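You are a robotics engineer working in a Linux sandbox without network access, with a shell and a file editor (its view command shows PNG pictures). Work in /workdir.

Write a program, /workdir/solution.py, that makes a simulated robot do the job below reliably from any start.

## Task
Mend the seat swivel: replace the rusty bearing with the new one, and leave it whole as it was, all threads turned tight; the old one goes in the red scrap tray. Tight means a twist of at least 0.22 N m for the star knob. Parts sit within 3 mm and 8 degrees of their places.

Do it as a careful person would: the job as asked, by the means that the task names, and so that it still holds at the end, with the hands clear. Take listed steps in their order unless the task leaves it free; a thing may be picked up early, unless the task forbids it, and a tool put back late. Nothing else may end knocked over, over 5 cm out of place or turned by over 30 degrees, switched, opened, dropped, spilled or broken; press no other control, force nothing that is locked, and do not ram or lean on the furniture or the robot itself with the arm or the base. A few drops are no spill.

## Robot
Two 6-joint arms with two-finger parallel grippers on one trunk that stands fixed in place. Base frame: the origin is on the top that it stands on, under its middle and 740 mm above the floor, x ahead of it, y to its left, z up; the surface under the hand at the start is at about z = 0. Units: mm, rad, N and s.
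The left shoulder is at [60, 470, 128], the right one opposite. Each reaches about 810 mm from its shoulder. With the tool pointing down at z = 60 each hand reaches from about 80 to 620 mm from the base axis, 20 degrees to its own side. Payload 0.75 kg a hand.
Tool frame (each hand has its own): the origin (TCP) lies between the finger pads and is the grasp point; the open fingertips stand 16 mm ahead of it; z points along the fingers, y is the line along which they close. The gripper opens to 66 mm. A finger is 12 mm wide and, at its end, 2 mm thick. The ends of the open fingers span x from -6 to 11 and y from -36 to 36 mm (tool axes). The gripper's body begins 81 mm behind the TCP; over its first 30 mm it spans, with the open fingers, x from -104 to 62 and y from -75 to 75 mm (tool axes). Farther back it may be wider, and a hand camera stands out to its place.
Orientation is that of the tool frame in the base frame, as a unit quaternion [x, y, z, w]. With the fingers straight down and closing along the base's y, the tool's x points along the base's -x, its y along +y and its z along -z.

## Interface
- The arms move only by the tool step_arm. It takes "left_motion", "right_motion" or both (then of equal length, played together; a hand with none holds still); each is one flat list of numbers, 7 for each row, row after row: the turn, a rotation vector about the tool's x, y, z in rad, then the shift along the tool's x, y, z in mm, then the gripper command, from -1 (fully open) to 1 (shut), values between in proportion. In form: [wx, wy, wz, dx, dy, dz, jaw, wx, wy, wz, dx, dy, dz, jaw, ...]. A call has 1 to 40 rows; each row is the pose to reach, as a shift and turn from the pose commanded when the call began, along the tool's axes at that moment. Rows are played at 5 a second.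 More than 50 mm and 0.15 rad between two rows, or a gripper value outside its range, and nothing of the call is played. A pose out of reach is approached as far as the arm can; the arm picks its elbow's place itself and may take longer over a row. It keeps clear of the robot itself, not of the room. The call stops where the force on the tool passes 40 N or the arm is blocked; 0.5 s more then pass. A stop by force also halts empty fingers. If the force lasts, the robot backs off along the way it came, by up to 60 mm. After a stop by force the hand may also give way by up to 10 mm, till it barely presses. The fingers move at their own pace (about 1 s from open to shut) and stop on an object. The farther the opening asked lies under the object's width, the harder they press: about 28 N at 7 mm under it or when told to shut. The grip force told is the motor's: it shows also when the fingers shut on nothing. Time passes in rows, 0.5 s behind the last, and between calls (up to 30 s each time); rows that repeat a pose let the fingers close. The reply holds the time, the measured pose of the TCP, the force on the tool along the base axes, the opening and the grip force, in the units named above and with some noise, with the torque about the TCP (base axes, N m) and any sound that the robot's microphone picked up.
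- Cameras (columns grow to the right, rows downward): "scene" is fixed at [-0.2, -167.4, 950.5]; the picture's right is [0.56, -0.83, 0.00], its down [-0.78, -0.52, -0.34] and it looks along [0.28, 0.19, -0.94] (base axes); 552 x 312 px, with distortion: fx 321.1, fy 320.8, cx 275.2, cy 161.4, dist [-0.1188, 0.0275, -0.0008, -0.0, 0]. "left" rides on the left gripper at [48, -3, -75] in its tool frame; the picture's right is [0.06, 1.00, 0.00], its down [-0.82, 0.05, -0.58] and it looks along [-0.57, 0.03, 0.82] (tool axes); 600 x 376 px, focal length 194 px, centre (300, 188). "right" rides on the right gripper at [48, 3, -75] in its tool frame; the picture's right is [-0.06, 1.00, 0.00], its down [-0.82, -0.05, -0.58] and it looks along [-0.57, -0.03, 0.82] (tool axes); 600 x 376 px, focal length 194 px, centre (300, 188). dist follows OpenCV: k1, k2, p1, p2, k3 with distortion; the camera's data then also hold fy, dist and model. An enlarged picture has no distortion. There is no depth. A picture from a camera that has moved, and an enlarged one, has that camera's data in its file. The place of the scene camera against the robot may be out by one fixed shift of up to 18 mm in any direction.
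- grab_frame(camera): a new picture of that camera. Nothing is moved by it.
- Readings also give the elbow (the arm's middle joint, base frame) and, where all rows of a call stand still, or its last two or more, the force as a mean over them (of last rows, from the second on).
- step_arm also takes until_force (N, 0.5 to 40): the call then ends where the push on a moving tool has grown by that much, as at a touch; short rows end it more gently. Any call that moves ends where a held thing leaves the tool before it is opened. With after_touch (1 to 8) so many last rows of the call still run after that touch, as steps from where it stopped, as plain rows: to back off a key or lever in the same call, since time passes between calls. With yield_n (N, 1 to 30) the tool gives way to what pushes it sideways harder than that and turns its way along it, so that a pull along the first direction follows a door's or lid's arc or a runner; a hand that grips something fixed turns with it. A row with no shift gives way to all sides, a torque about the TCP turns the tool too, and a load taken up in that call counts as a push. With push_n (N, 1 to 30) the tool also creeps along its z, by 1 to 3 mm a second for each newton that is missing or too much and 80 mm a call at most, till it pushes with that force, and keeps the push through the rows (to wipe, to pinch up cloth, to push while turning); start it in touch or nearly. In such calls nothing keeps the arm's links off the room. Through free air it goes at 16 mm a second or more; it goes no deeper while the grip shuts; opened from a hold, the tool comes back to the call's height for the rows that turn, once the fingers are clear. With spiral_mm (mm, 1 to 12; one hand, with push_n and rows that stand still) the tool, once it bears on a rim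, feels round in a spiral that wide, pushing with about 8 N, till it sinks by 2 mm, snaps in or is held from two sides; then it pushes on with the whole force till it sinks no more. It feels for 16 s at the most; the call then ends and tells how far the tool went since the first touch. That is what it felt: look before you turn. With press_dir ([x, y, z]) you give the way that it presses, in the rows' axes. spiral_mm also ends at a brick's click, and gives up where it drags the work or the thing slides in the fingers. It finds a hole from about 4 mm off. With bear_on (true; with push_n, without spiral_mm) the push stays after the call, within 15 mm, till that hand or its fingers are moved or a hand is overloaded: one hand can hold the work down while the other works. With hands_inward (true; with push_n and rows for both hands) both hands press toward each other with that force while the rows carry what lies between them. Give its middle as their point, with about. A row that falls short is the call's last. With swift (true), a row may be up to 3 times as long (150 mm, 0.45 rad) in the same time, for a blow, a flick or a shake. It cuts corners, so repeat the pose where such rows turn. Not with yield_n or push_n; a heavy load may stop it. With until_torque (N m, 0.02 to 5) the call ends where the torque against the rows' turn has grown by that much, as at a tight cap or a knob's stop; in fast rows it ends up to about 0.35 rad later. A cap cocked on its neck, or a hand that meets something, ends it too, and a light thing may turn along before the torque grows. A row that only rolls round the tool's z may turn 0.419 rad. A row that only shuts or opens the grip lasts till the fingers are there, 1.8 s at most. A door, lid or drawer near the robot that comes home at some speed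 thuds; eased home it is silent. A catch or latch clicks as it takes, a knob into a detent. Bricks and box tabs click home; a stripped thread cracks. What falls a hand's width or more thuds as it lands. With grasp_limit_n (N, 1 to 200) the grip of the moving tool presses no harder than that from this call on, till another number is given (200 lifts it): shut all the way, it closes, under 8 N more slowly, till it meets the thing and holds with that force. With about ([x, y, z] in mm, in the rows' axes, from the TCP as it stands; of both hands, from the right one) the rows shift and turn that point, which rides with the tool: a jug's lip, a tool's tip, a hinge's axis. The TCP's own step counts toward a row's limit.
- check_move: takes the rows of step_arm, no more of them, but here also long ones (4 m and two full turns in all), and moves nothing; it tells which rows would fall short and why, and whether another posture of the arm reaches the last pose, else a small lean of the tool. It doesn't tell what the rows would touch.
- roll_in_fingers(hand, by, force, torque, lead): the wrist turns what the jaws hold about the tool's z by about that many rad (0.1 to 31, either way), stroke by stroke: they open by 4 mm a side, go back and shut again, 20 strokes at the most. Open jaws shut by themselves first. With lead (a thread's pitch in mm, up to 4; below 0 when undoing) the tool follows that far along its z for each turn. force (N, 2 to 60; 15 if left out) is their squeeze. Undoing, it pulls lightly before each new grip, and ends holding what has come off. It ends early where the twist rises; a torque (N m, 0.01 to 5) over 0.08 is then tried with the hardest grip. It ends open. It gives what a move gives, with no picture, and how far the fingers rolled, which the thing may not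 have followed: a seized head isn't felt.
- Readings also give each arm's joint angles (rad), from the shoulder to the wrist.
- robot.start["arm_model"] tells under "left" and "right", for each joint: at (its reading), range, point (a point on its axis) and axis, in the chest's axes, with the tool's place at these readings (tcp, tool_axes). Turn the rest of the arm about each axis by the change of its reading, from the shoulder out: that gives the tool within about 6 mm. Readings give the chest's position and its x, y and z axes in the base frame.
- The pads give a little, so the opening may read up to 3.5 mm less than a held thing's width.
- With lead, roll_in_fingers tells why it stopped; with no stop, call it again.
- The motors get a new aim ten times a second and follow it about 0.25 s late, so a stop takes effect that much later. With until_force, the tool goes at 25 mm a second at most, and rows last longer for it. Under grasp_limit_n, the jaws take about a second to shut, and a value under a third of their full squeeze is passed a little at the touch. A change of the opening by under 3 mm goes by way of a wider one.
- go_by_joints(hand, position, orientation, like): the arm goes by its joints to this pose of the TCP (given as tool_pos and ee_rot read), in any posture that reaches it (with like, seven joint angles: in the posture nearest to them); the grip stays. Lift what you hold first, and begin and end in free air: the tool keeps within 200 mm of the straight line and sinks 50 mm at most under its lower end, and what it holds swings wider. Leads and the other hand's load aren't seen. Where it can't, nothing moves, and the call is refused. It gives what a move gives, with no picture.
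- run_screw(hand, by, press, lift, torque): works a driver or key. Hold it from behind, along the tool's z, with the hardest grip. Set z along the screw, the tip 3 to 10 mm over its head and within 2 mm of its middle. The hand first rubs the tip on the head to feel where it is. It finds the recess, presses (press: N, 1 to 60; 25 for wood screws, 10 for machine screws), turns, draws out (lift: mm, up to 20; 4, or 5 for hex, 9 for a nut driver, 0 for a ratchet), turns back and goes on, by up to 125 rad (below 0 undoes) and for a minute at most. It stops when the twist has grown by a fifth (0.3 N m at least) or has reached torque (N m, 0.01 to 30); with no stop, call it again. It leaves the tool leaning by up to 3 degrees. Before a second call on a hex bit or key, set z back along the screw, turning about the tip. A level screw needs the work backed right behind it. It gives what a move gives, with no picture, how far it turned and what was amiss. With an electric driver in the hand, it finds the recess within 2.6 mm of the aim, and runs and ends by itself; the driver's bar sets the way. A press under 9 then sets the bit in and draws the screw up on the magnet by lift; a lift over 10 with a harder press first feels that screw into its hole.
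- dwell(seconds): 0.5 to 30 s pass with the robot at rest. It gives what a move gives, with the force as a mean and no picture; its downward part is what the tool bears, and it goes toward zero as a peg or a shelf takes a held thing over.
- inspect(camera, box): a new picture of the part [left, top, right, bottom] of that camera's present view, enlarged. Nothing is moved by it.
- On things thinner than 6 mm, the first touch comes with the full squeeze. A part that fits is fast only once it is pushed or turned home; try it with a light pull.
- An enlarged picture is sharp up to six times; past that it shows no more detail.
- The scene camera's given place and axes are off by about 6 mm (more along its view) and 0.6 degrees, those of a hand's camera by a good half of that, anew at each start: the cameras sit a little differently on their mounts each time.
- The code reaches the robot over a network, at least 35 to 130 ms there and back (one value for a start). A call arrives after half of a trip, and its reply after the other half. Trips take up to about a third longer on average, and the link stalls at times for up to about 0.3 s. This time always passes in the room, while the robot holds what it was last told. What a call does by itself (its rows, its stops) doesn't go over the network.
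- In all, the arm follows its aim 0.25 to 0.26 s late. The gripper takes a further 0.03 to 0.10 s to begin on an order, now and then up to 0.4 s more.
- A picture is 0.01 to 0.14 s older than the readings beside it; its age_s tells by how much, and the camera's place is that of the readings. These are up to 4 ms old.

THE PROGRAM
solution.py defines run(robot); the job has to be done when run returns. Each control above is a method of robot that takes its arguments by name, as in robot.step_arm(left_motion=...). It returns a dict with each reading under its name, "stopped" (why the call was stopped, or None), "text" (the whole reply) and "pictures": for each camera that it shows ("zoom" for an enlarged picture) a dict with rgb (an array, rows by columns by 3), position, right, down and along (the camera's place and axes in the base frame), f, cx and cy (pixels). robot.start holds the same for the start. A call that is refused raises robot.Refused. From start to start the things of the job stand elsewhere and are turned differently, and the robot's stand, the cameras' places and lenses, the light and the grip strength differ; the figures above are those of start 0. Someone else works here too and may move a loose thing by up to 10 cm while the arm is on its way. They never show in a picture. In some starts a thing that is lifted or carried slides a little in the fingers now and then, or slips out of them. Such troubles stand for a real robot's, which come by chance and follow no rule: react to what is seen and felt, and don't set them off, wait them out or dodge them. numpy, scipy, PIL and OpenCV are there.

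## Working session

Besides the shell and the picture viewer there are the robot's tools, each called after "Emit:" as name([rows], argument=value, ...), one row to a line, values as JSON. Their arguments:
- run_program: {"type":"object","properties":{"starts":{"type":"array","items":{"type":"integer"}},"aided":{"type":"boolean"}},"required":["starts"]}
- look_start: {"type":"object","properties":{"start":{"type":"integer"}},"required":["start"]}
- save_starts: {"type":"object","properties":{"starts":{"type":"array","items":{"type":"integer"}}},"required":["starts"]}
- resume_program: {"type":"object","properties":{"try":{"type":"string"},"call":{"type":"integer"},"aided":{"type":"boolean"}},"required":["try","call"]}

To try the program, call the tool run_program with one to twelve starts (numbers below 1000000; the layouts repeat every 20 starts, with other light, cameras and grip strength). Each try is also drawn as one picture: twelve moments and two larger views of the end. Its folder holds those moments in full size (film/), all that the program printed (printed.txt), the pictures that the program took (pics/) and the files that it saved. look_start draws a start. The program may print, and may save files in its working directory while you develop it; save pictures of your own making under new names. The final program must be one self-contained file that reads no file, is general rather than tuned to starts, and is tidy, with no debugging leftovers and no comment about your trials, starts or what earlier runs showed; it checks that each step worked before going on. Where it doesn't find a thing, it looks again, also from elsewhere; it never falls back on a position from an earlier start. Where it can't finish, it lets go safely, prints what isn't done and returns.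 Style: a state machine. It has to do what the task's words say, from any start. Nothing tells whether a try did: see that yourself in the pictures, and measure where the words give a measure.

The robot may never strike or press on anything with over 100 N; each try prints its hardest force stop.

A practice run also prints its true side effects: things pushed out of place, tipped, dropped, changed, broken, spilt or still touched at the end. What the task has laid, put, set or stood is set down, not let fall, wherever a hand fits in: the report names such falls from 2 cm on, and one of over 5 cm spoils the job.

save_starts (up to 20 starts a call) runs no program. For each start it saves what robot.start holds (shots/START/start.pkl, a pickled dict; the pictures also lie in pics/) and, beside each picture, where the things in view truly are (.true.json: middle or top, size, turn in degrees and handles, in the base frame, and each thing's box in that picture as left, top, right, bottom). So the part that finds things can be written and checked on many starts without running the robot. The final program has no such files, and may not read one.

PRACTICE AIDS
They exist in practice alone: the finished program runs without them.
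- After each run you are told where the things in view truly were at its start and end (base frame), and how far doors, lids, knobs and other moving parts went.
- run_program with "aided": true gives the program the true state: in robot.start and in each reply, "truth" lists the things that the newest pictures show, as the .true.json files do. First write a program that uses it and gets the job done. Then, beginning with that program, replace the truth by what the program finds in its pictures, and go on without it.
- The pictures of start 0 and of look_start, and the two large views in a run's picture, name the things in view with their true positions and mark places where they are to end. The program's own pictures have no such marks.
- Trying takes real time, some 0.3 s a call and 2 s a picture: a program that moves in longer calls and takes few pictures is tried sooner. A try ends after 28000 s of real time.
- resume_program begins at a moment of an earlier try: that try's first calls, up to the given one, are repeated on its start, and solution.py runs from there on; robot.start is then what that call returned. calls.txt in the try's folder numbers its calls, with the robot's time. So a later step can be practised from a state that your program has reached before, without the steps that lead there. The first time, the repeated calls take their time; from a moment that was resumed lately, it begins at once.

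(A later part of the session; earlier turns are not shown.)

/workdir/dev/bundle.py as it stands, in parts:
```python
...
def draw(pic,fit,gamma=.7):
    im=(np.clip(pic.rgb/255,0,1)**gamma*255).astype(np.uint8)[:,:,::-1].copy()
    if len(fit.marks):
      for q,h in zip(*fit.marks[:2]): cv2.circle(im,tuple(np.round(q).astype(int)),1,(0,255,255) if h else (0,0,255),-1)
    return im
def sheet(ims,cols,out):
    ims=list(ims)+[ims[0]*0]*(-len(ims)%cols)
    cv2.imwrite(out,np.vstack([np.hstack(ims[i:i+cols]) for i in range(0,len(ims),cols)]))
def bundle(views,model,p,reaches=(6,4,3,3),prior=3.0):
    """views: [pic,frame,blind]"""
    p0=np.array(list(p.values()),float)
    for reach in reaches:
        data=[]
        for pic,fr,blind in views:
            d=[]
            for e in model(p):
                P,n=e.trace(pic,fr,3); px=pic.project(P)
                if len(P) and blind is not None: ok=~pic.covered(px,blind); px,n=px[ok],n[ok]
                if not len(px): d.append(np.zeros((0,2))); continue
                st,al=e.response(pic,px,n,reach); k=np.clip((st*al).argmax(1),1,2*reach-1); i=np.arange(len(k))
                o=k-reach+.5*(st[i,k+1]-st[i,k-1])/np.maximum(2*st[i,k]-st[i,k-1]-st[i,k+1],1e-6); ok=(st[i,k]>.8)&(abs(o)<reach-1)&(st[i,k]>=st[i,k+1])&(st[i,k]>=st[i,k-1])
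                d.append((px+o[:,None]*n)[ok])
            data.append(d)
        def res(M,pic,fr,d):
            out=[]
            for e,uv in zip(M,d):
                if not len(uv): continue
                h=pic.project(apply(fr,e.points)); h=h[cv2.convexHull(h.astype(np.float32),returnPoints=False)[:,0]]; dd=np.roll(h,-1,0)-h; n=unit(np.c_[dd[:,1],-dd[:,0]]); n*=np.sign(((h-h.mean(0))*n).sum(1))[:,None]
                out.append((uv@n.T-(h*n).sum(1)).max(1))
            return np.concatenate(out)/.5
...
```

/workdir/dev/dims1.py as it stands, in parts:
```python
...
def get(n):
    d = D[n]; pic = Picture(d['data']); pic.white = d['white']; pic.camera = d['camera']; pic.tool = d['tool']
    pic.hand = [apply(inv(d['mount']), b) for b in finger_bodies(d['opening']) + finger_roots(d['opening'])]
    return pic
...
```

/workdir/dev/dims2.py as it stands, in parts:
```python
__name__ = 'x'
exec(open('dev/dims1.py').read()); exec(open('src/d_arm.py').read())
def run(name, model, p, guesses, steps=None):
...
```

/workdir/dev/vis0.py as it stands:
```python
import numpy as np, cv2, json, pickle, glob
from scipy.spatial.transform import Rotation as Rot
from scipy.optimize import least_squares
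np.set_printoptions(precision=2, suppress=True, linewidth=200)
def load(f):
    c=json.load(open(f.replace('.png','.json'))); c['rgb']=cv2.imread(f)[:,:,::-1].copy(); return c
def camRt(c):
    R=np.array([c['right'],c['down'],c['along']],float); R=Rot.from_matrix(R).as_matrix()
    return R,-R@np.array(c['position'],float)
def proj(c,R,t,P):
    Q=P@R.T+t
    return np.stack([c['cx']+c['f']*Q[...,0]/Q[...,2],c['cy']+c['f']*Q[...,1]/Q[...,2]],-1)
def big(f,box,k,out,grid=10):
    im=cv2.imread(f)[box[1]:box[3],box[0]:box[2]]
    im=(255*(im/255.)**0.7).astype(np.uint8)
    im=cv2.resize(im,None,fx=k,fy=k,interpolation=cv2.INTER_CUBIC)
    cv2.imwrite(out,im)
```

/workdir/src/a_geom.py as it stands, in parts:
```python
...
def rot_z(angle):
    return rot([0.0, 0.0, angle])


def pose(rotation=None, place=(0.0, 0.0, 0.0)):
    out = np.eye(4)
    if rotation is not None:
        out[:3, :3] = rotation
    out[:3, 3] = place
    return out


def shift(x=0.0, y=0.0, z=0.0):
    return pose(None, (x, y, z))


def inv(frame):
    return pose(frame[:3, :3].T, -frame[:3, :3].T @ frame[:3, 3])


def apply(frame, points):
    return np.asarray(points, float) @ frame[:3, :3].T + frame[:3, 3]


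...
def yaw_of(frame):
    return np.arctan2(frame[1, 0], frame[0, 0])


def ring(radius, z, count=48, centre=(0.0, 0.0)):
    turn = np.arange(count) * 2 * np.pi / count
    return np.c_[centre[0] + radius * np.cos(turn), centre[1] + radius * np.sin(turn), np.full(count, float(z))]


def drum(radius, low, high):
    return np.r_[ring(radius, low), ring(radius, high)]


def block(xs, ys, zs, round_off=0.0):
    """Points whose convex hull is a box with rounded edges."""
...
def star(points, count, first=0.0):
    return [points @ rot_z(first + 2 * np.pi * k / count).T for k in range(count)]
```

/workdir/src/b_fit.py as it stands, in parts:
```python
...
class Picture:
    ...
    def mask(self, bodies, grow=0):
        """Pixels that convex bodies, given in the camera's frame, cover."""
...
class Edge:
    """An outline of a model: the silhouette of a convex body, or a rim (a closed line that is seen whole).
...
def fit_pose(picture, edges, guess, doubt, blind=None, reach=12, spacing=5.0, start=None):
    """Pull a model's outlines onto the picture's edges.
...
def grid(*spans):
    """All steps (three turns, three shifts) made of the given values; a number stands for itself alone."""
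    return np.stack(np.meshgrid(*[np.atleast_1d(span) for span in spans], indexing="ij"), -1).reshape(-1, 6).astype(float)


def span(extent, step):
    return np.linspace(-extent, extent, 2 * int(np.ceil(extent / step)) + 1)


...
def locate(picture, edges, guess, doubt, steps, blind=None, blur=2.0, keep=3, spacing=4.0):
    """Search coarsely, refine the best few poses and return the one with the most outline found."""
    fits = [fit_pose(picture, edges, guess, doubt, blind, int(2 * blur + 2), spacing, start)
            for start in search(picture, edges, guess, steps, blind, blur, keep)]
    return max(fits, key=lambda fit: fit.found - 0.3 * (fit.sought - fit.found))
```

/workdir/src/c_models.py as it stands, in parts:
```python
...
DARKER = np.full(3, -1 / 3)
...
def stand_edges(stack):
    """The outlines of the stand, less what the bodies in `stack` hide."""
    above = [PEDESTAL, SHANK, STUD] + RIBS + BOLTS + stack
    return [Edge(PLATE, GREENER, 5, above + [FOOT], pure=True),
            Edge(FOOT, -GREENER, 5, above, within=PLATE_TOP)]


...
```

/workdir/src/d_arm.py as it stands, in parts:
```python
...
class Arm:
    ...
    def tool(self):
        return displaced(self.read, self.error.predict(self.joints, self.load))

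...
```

View /workdir/v/m1.png

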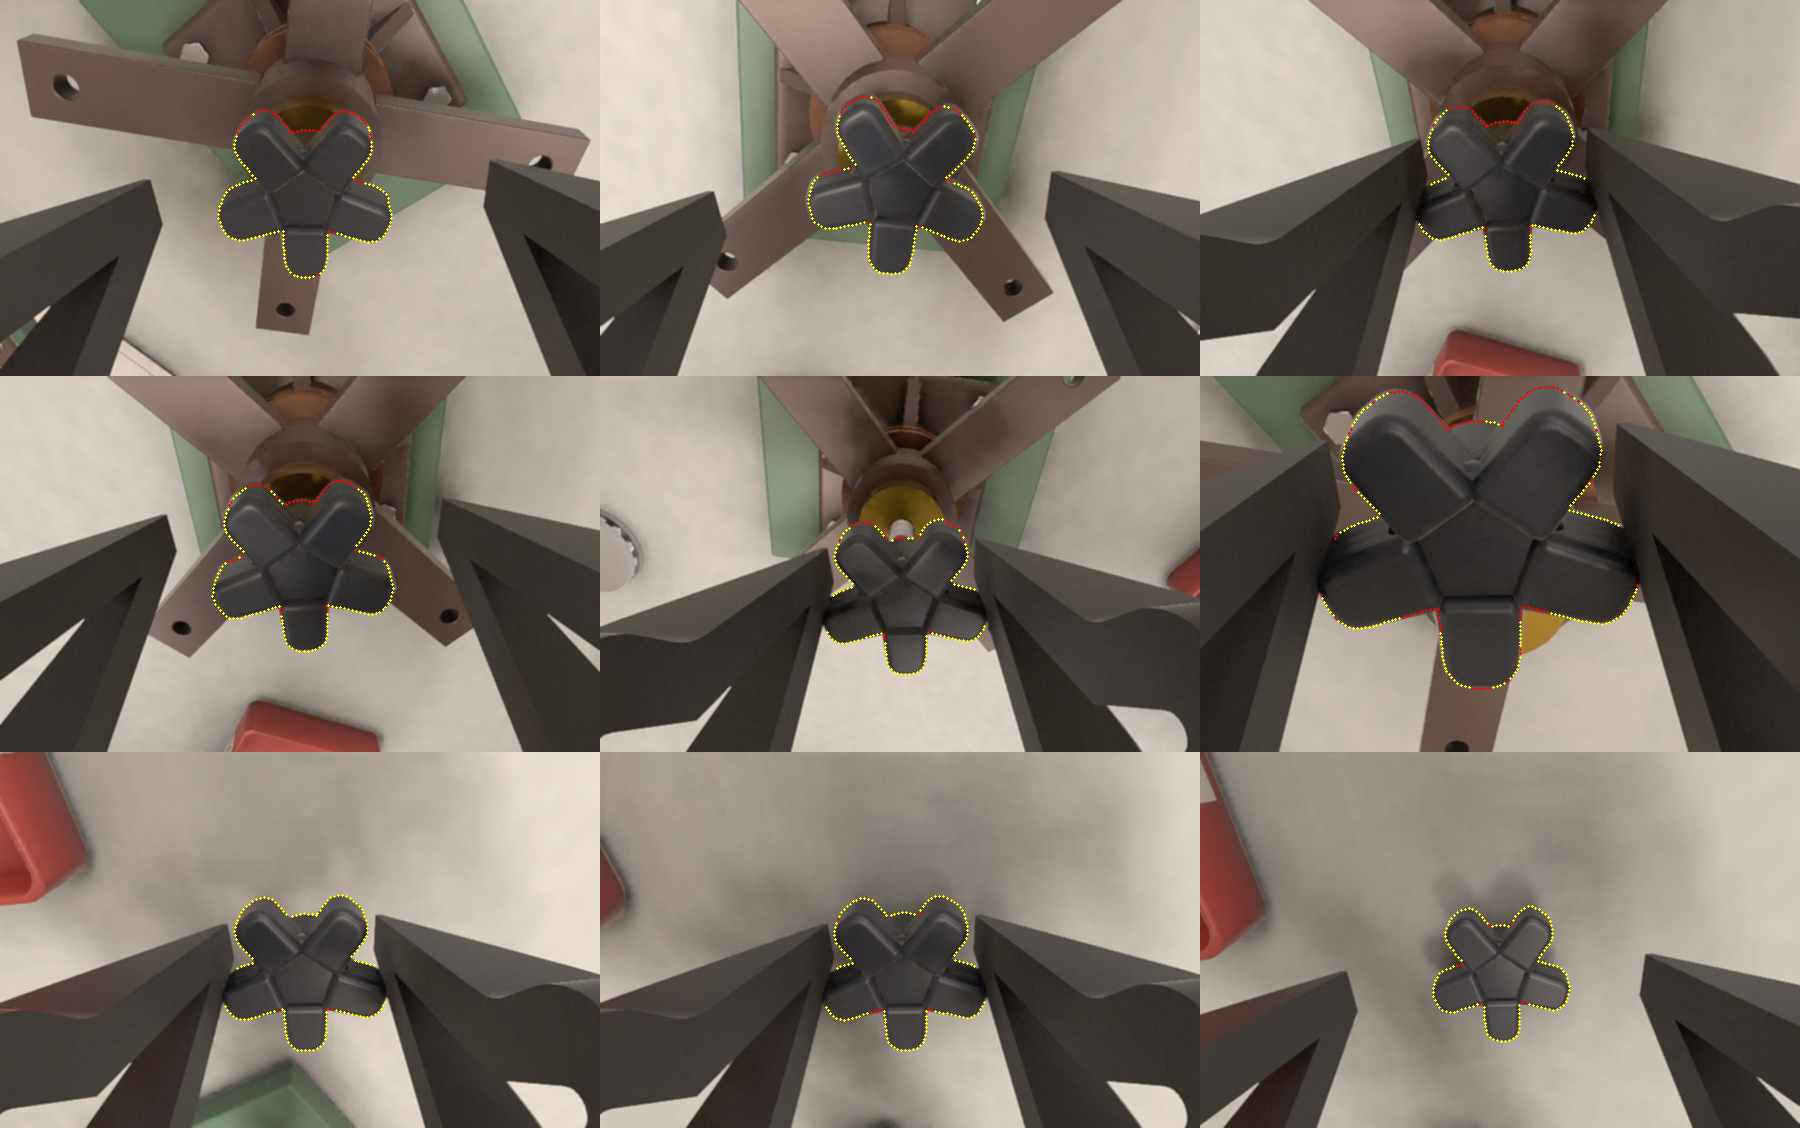

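```bash
cd /workdir && sed -i 's/for e in model(p):/for e in model(p)[getattr(pic,"which",slice(None))]:/; s/for e,uv in zip(M,d):/for e,uv in zip(M[getattr(pic,"which",slice(None))],d):/' dev/bundle.py && cat > dev/dims3.py <<'EOF'
__name__ = 'x'
exec(open('dev/dims1.py').read()); exec(open('src/d_arm.py').read())
def rbox(p):
    pts = []
    for z, inset in [(p['z0'] + p['q'] * (1 - np.sin(a)), p['q'] * (1 - np.cos(a))) for a in np.linspace(0, np.pi / 2, 4)] + [(p['z1'] - p['q'] * (1 - np.sin(a)), p['q'] * (1 - np.cos(a))) for a in np.linspace(0, np.pi / 2, 4)]:
        r = p['r'] - inset
        for s in (-1, 1):
            pts += [[p['L'] - p['r'] + r * np.cos(a), s * (p['w'] - p['r'] + r * np.sin(a)), z] for a in np.linspace(0, np.pi / 2, 5)] + [[0, s * (p['w'] + p['dw'] - inset), z]]
    return np.array(pts)
arms = star(block([10, 85], [-10.95, 10.95], [74, 83.93], .5), 4, np.pi / 4); hub = drum(20, 72, 100)
def model(p):
    lobes = [b + [0, 0, 109.4] for b in star(rbox(p), 5, np.radians(54) + p['yaw'] / 20)]; neck = drum(p['n'], 109.4 + p['n0'], 125)
    return [Edge(b, DARKER, 5, [neck] + [x for x in lobes if x is not b]) for b in lobes] + [Edge(neck, DARKER, 5, lobes)] + \
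        [Edge(a, None, 4, [hub] + lobes) for a in arms] + [Edge(h, None, 4, [hub] + lobes) for h in star(ring(3.57, 83.93, 24, (73, 0)), 4, np.pi / 4)] + stand_edges([hub, drum(26, 56, 72)] + arms + lobes)
p = dict(L=21., w=5.2, dw=0., z0=10., z1=23.6, r=3.5, q=2.5, n=9., n0=0., yaw=0.)
views = []
held = lambda pic: pose(rot_z(yaw_of(pic.tool) + np.pi - np.radians(54)), pic.tool[:3, 3] - [0, 0, 25 + 109.4])
for n in (5, 7, 8, 10, 11, 15, 134, 141, 143, 145):
    pic = get(n); blind = pic.mask(pic.hand, 3)
    if n > 100: pic.which = slice(0, 6)
    W = stand if n < 100 else held(pic) if n < 145 else pose(held(pic)[:3, :3], held(pic)[:3, 3] * [1, 1, 0] - [0, 0, 109.4])
    C = shift(z=115)
    E = model(p)[getattr(pic, 'which', slice(None))]
    for e in E:
        e.points = e.points - [0, 0, 115]; e.hidden_by = [b - [0, 0, 115] for b in e.hidden_by]
        if e.within is not None: e.within = e.within - [0, 0, 115]
    fit = locate(pic, E, inv(pic.camera) @ W @ C, [.02, .02, .1] + [10] * 3, grid(0, 0, span(.06, .03), span(7, .7), span(7, .7), span(6, 1.5)), blind, 3.0)
    views.append([pic, fit.frame @ inv(C), blind])
p = bundle(views, model, p, (6, 4, 3, 3, 3, 3), prior=10)
sheet([draw(v[0], fit_pose(v[0], model(p)[getattr(v[0], 'which', slice(None))], v[1], [.0001] * 3 + [.01] * 3, v[2], 3, 4)) for v in views[1:]], 3, 'v/m.png')
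for v in views:
    W = v[0].camera @ v[1] @ shift(z=109.4); print(apply(inv(stand), W[:3, 3]), 'tilt', np.degrees(W[:2, 2]), 'in tool', apply(inv(v[0].tool), W[:3, 3]), np.degrees((inv(v[0].tool) @ W)[:2, 2]))
EOF
python3 dev/dims3.py
```

```text
{'L': 20.72, 'w': 5.01, 'dw': 1.05, 'z0': 12.01, 'z1': 24.04, 'r': 3.77, 'q': 1.78, 'n': 9.06, 'n0': 0.55, 'yaw': 0.04} 0.188
{'L': 20.66, 'w': 4.99, 'dw': 1.09, 'z0': 12.36, 'z1': 24.02, 'r': 3.78, 'q': 1.57, 'n': 8.85, 'n0': 0.2, 'yaw': 0.03} 0.157
{'L': 20.64, 'w': 4.99, 'dw': 1.09, 'z0': 12.4, 'z1': 24.06, 'r': 3.8, 'q': 1.57, 'n': 8.81, 'n0': 0.16, 'yaw': 0.03} 0.153
{'L': 20.64, 'w': 4.99, 'dw': 1.09, 'z0': 12.43, 'z1': 24.05, 'r': 3.8, 'q': 1.54, 'n': 8.79, 'n0': 0.13, 'yaw': 0.03} 0.154
{'L': 20.64, 'w': 4.99, 'dw': 1.09, 'z0': 12.43, 'z1': 24.05, 'r': 3.8, 'q': 1.55, 'n': 8.8, 'n0': 0.14, 'yaw': 0.03} 0.154
{'L': 20.64, 'w': 4.99, 'dw': 1.09, 'z0': 12.44, 'z1': 24.05, 'r': 3.8, 'q': 1.53, 'n': 8.78, 'n0': 0.13, 'yaw': 0.03} 0.154
[  0.29   0.25 109.54] tilt [0.03 0.15] in tool [-73.36  -8.66  88.17] [ 0.24 -0.91]
[ -0.3    0.16 109.21] tilt [-0.1  -0.06] in tool [-3.3  -3.84 50.69] [-1.39 -0.79]
[ -0.29   0.1  109.22] tilt [-0.08 -0.1 ] in tool [-3.25 -3.88 50.68] [-1.37 -0.82]
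[ -0.58   0.36 109.13] tilt [-0.34  0.09] in tool [ 0.79  2.54 49.91] [1.12 1.98]
[ -0.45   0.42 109.33] tilt [-0.34  0.09] in tool [ 0.83  2.68 49.72] [1.12 1.97]
[ -0.25   0.6  109.01] tilt [-0.35  0.05] in tool [-0.11 -0.06 24.73] [-0.    0.12]
[-108.96 -138.17   37.51] tilt [-1.05 -2.35] in tool [-1.21  0.57 22.95] [ 1.42 -0.71]
[-109.22 -138.64    2.32] tilt [ 0.19 -0.69] in tool [-0.77  0.68 22.93] [-0.41 -1.09]
[-109.14 -138.64    2.27] tilt [-0.06 -0.13] in tool [-0.95  0.12 22.88] [-0.75 -0.45]
[-109.46 -139.08    3.31] tilt [-0.39  0.22] in tool [-7.17  0.36 64.26] [ 0.49 -0.06]
```

View /workdir/v/m.png

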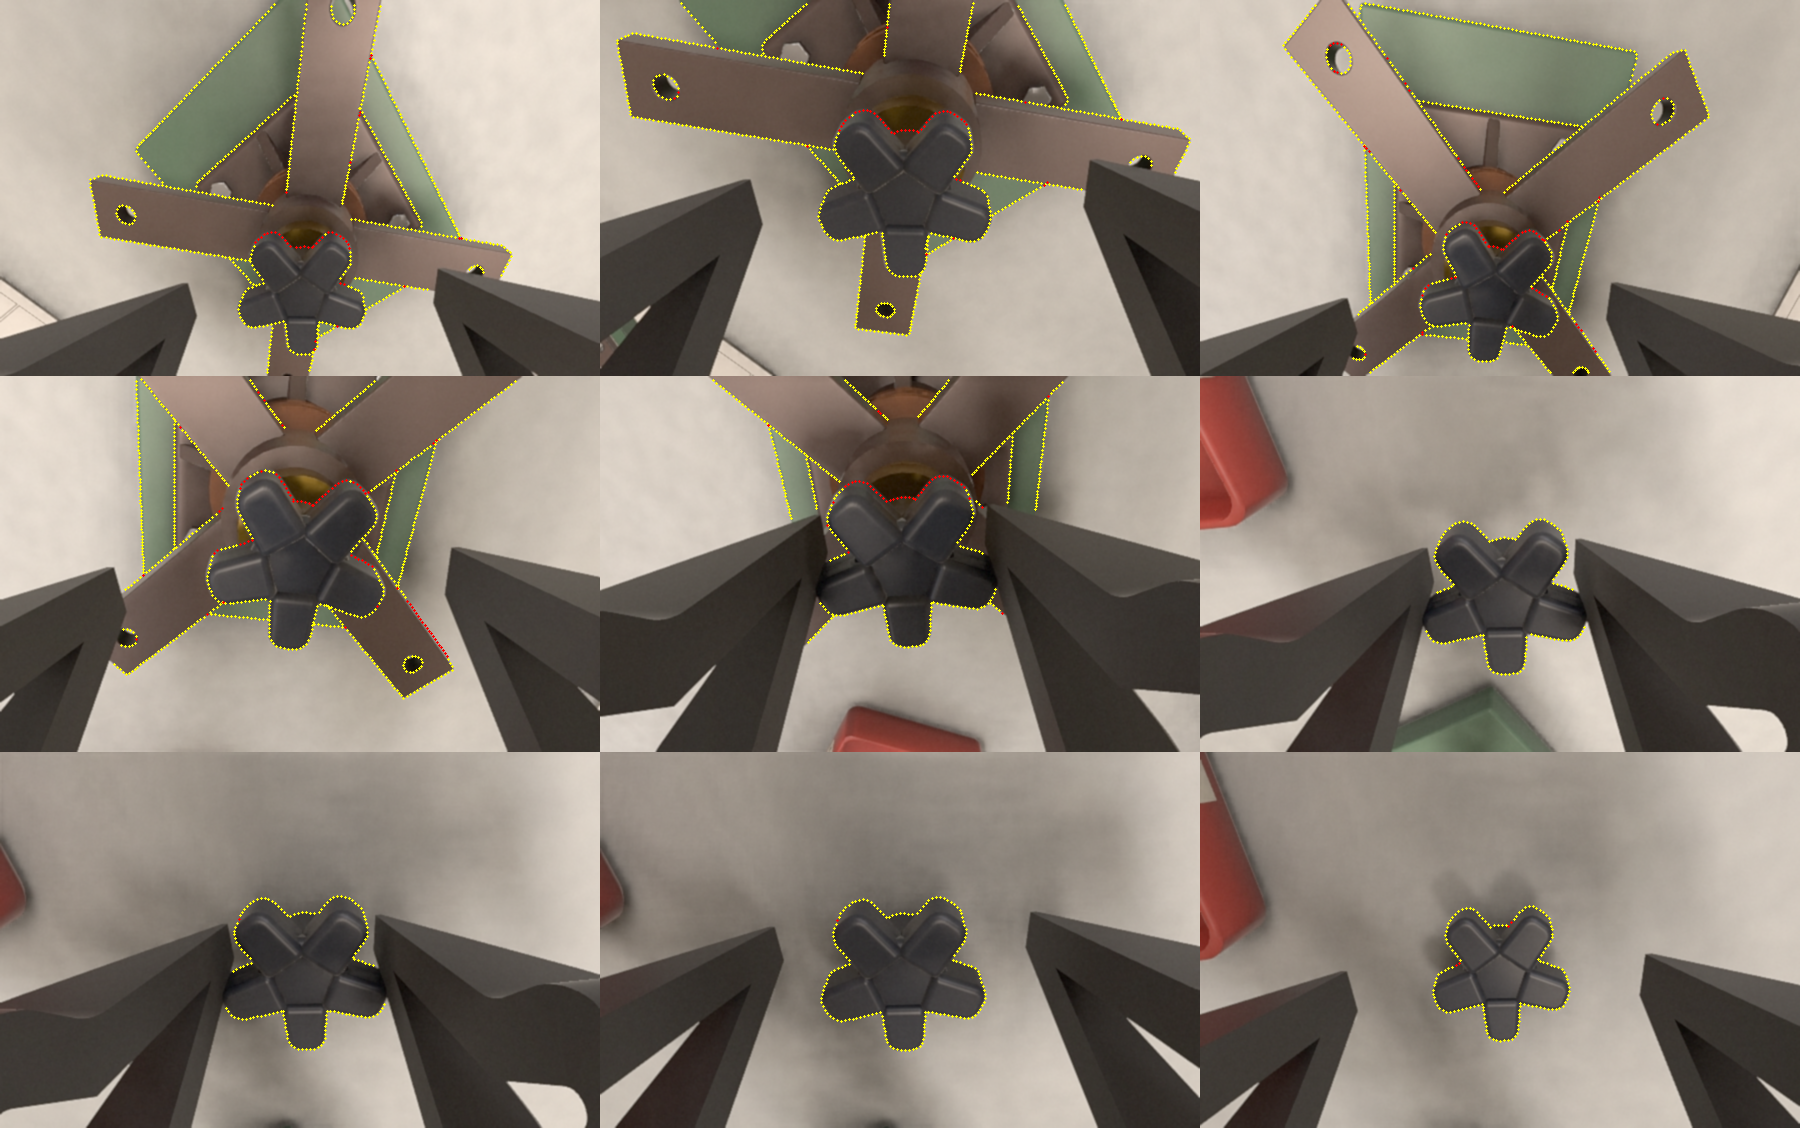

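```bash
cd /workdir && grep servo runs/005_start0/printed.txt | sed 's/\. /  /g; s/\.\]/]/g' | cut -c1-200
```

```text
[13]    servo [-2   0   0   0  -2   4] kick [-0   0   0   0   0   0] moved [-2   4  -5   0   2   2] miss [ 0.24  0.05 -0.19] [-0.43 -0.04  0.26]
[29]    servo [  0    0  -14    0   15   15] kick [  0    0  -17    0    7    0] moved [  0    0  -20    0   11   16] miss [-0.15  0.35  0.15] [-1.01 -1.16 -0.74]
[30]    servo [ 0   0   0   1   8  -2] kick [ 0   0   0   0   0  -5] moved [  0   -2  -15    0   19    0] miss [0.03 0.35 0.09] [-0.44 -0.34 -6.29]
[31]    servo [  0    0   21    0  -16   -2] kick [ 0   0   0   0   0  -1] moved [  0    2   21    0  -21   -7] miss [ 0.11  0.27 -0.26] [-0.63 -0.55  0.64]
[32]    servo [0  0  0  1  4  5] kick [0  0  0  0  2  2] moved [ 0   0  12   0  -3   7] miss [ 0.53 -0.1   0.13] [0.22 0.48 4.3 ]
[33]    servo [  0    0  -14    0   10   -2] kick [ 0   0  -6   0   1  -4] moved [  0   -2  -25    2   22   -7] miss [ 0.28 -0.05 -0.32] [ 0.54  0.4  -3.21]
[34]    servo [  0    0   11    0  -13    5] kick [0  0  7  0  0  1] moved [  0    2   11    0  -15    5] miss [ 0.2   0.03 -0.02] [-0.13 -0.43  0.04]
[44]    servo [  0    0  -12    1    5   13] kick [  0    0  -17    2    7    0] moved [  0    0  -19    2    5   17] miss [0.03 0.04 0.25] [-0.18 -1.41 -1.83]
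[45]    servo [ 0   0   0  -3   6  -5] kick [ 0   0   0  -6   0  -2] moved [  0   -2  -10   -4   11    0] miss [0.02 0.2  0.27] [-1.01 -0.93 -5.57]
[46]    servo [ 0   0  18   2  -9  -5] kick [ 0   0   1   6  -2  -1] moved [ 0   2   5   0  -4  -5] miss [ 0.11  0.12 -0.06] [-0.71 -0.72 -3.67]
[47]    servo [ 0   0  12   0  -6   0] kick [0  0  3  0  0  0] moved [ 0   0  23   2  -9  -5] miss [ 0.79 -0.33 -0.32] [0.82 0.93 3.17]
[48]    servo [  0    0  -11    0    3    6] kick [  0    0  -10    0    4    1] moved [  0    0  -13    2    2    7] miss [ 0.21 -0.12  0.01] [ 0.19 -0.29 -0.46]
[58]    servo [  0  -11    0    0    5   18] kick [  0  -25    0    0    7    0] moved [  0  -27    0    0   14   19] miss [-0.3   0.19  0.05] [ 0.94  1.63 -8.44]
[59]    servo [ 0  15   0   0  -8   0] kick [ 0  14   0   0   0   0] moved [ 0   2   0   0  -4   0] miss [-0.46  0.35  0.05] [ 0.37  0.92 -7.91]
[60]    servo [ 0  15   0   0  -4   0] kick [0  5  0  0  0  0] moved [ 0  14   9  -2  -8   0] miss [ 0.2  -0.09  0.03] [0.01 0.67 2.1 ]
[61]    servo [ 0   0   0   2  -3   0] kick [ 0   0   0   2  -4   0] moved [ 0   2  -2   7  -2   0] miss [-0.11 -0.26 -0.06] [ 0.47 -0.59  2.46]
[62]    servo [ 0   0  -8  -4   9   0] kick [  0    0  -10   -2    7    0] moved [  0    2  -16   -2    9    0] miss [-0.21 -0.19  0.04] [ 0.2  -1.11 -1.22]
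[63]    servo [ 0   0   0  -4   4   0] kick [0  0  0  0  0  0] moved [  0    0  -10   -5   12    0] miss [0.03 0.06 0.06] [-0.43 -0.32 -4.17]
[64]    servo [  0    0   14    0  -10    0] kick [0  0  0  0  0  0] moved [  0    0    7    0  -11    0] miss [-0.14  0.21  0.05] [-1    -0.94 -1.94]
[65]    servo [0  0  0  2  7  0] kick [0  0  0  6  6  0] moved [ 0   1   0   0  13   0] miss [ 0.54 -0.24 -0.02] [ 0.13  1.32 -0.62]
[76]    servo [  0   -9    0   -2  -11   19] kick [  0  -25    0   -7   -0    0] moved [  0  -18    2  -10  -14   25] miss [-0.18  0.83  0.37] [-1.49 -0.13 -4.39]
[77]    servo [ 0   0  15   6  -8  -6] kick [ 0   0   3   0  -3   0] moved [  0   -1   14    3  -10    0] miss [-0.01  0.5   0.35] [-0.6   0.28 -0.98]
[78]    servo [ 0   0   0   3   0  -6] kick [ 0   0   0   0   0  -1] moved [ 0  -2   3   0  -2  -6] miss [-0.01  0.49  0.03] [-0.81  0.38  0.01]
[79]    servo [0  0  0  5  0  0] kick [0  0  0  1  0  0] moved [ 0   0  -5  11   7  -7] miss [-0.31 -0.18 -0.46] [ 1.62 -0.14 -1.56]
[80]    servo [ 0   0   0  -7  -3   8] kick [ 0   0   0  -2   0   0] moved [ 0   0   3   0  -9   6] miss [-0.64  0.14 -0.23] [ 0.65 -1.27 -1.01]
[81]    servo [ 0   0   0  -6   4   4] kick [ 0   0   0  -1   1   0] moved [  0    0    0  -12    2    5] miss [-0.1   0.58  0.19] [-0.91  0.46 -1.08]
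[82]    servo [ 0   0   0   5   0  -3] kick [ 0   0   0   2   0  -5] moved [ 0  -2   0   1   7  -5] miss [ 0.15  0.33 -0.12] [ 0.05  1.4  -1.63]
[83]    servo [ 0   0   0   4  -6   3] kick [0  0  0  1  0  4] moved [ 0   0  -1   7   0   0] miss [-0.07  0.08 -0.13] [ 1.38  0.54 -1.89]
[93]    servo [ 0  11   0  -5   3  21] kick [ 0  16   0  -5   7   0] moved [  0    9    9  -10   -1   24] miss [0.23 0.29 0.32] [-0.64  1.38  1.64]
[94]    servo [ 0   0   0   6  -4  -5] kick [ 0   0   0   2  -7  -3] moved [ 0   2   0   7  -4  -5] miss [-0.16  0.19 -0.1 ] [0.11 0.32 1.8 ]
[104]    servo [  0    0  -27   -5   30   20] kick [  0    0  -17   -6    7    0] moved [  0    0  -37  -12   32   19] miss [0.08 0.62 0.07] [-1.74 -0.2  -3.63]
[105]    servo [ 0   0  12   7  -5   0] kick [ 0   0   8   0  -5   0] moved [ 0   0  -4   2   3   7] miss [0.07 0.46 0.4 ] [-1.53 -0.29 -4.02]
[106]    servo [ 0   0  13   6  -6  -7] kick [ 0   0   3   1  -1   0] moved [ 0   0  20  14  -9  -4] miss [ 0.19 -0.43  0.04] [ 1.36 -0.67  1.69]
[107]    servo [ 0   0   0  -7   0  -2] kick [0  0  0  0  0  0] moved [ 0   0   3  -6  -1   0] miss [ 0.5  -0.26  0.05] [0.93 0.5  2.85]
[108]    servo [  0    0  -10   -2    4    0] kick [  0    0  -11    0    4    0] moved [  0    0  -10   -1    5   -8] miss [ 0.1  -0.03 -0.27] [ 0.36 -0.12 -0.53]
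[119]    servo [ 0   0   0   0  -2  44] kick [ 0   0   0   0  -0   0] moved [ 0  -2  -1   0  -4  45] miss [0.31 0.36 0.14] [-0.16 -0.28  1.57]
[153]    servo [ -4    0   52    7  -50    2] kick [-0   0   0   2   0   5] moved [ -6    0   47   10  -47    7] miss [-0.03  0.02  0.29] [-0.44 -0.5  -1.31]
[154]    servo [ 0   0   0   0   3  -5] kick [ 0   0   0   0   7  -1] moved [ 0   0   7   0  -2   0] miss [ 0.15 -0.26  0.29] [0.51 0.3  0.78]
[155]    servo [ 0   0   0  -1  -3  -5] kick [ 0   0   0  -4  -7  -1] moved [  0    6  -10   -3    0   -9] miss [ 0.06  0.09 -0.22] [-1.5  -0.63  1.2 ]
[156]    servo [0  0  0  5  6  4] kick [0  0  0  5  7  3] moved [ 0   1   3   3  10   6] miss [ 0.65 -0.62  0.04] [0.7  1.25 2.27]
[157]    servo [ 0   0  -7   0   0   0] kick [  0    0  -15    0    0    0] moved [  0   -1  -16    4    4    0] miss [ 0    -0.24  0.05] [-0.16 -1.34 -2.89]
[158]    servo [ 0   0   9  -3  -4   0] kick [ 0   0   9  -3   0   0] moved [ 0   1  14  -2  -4   0] miss [ 0.6  -0.53  0.03] [0.73 0.66 1.98]
[159]    servo [ 0   0  -6  -1   0   0] kick [  0    0  -13    0    0    0] moved [  0    0  -14   -2    2    0] miss [-0.23 -0.09 -0.04] [-0.77 -1.67 -3.1 ]
[160]    servo [ 0   0   9  -1   0   0] kick [ 0   0  10  -1   0   0] moved [ 0   0  -1  -1   4   0] miss [ 0.09 -0.17 -0.03] [-0.89 -0.56 -2.71]
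[190]    servo [-3   0  16   0  -7   5] kick [-0   0   0   0   0   0] moved [-3   0  18   0  -9   8] miss [0.16 0.09 0.36] [ 0.09 -0.08  0.28]
[192]    servo [  0    0   51   -1  -61   -6] kick [ 0   0   2  -5  -2  -3] moved [ -4    0   55   -1  -61  -12] miss [-0.05  0.4  -0.43] [-0.95  2.09  1.81]
[193]    servo [ 0   0   0  10  -6   5] kick [ 0   0   0   7  -0   0] moved [  0    0    4   10  -10    5] miss [-0.72  0.1   0.11] [0.28 0    3.08]
[194]    servo [  0    0  -11   -2   13   -2] kick [  0    0  -10   -7    3   -6] moved [ 0   0  -9  -5  15  -5] miss [-0.19  0.17 -0.25] [0.18 1.13 0.43]
[195]    servo [ 0   0   0   2  -5   4] kick [ 0   0   0   4  -5   3] moved [ 0   0  -5   2   0   5] miss [-0.46  0.13  0   ] [-0.26 -0.18 -0.84]
[200]    servo [  0  -21    0    3   -6    0] kick [  0  -17    0    5   -7    0] moved [  0  -17  -13    5   -2    0] miss [-0.51  0.04  0.05] [ 0.23 -1.19 -1.24]
[226]    servo [ -1    0   18    0  -10    4] kick [-0   0   0   0   0   0] moved [ 0   3  12   0  -4   3] miss [ 0.16  0.02 -0.09] [ 0.41 -0.17 -0.1 ]
[228]    servo [  0    0   53   -1  -66    0] kick [ 0   0   0  -5   0   0] moved [  0    2   63   -1  -75    4] miss [-0.3   0.54  0.06] [0.33 1.22 3.43]
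[229]    servo [  0    0  -12    2   11    0] kick [ 0   0  -8   7   0   0] moved [ 0   0  -7   8   9  -4] miss [-0.46  0.16  0.03] [1.18 0.8  1.56]
[230]    servo [ 0   0   0  -3  -6   0] kick [ 0   0   0  -1  -7   0] moved [ 0   0  -6  -5  -5   0] miss [-0.79  0.65  0.06] [-0.63 -0.69 -0.01]
[231]    servo [0  0  0  0  5  0] kick [0  0  0  0  7  0] moved [0  0  0  0  0  5] miss [-0.79  0.64  0.21] [-0.73 -0.79 -0.01]
[232]    servo [ 0   0   0   0   6  -3] kick [ 0   0   0   0   1  -1] moved [ 0   0  -1  -3  14   0] miss [-0.03  0.31  0.24] [0.12 1.69 0.12]
[233]    servo [ 0   0   0   4  -7  -5] kick [ 0   0   0   2   0  -1] moved [  0    0    0    5   -5  -10] miss [-0.42  0.33 -0.2 ] [ 0.2  -0.02 -0.14]
[238]    servo [  0  -32    0    5   -4   -3] kick [ 0  -0   0   7  -7  -5] moved [  0  -22   -9    8   -2   -5] miss [-0.03 -0.29 -0.24] [ 0.06 -1.34  2.54]
```

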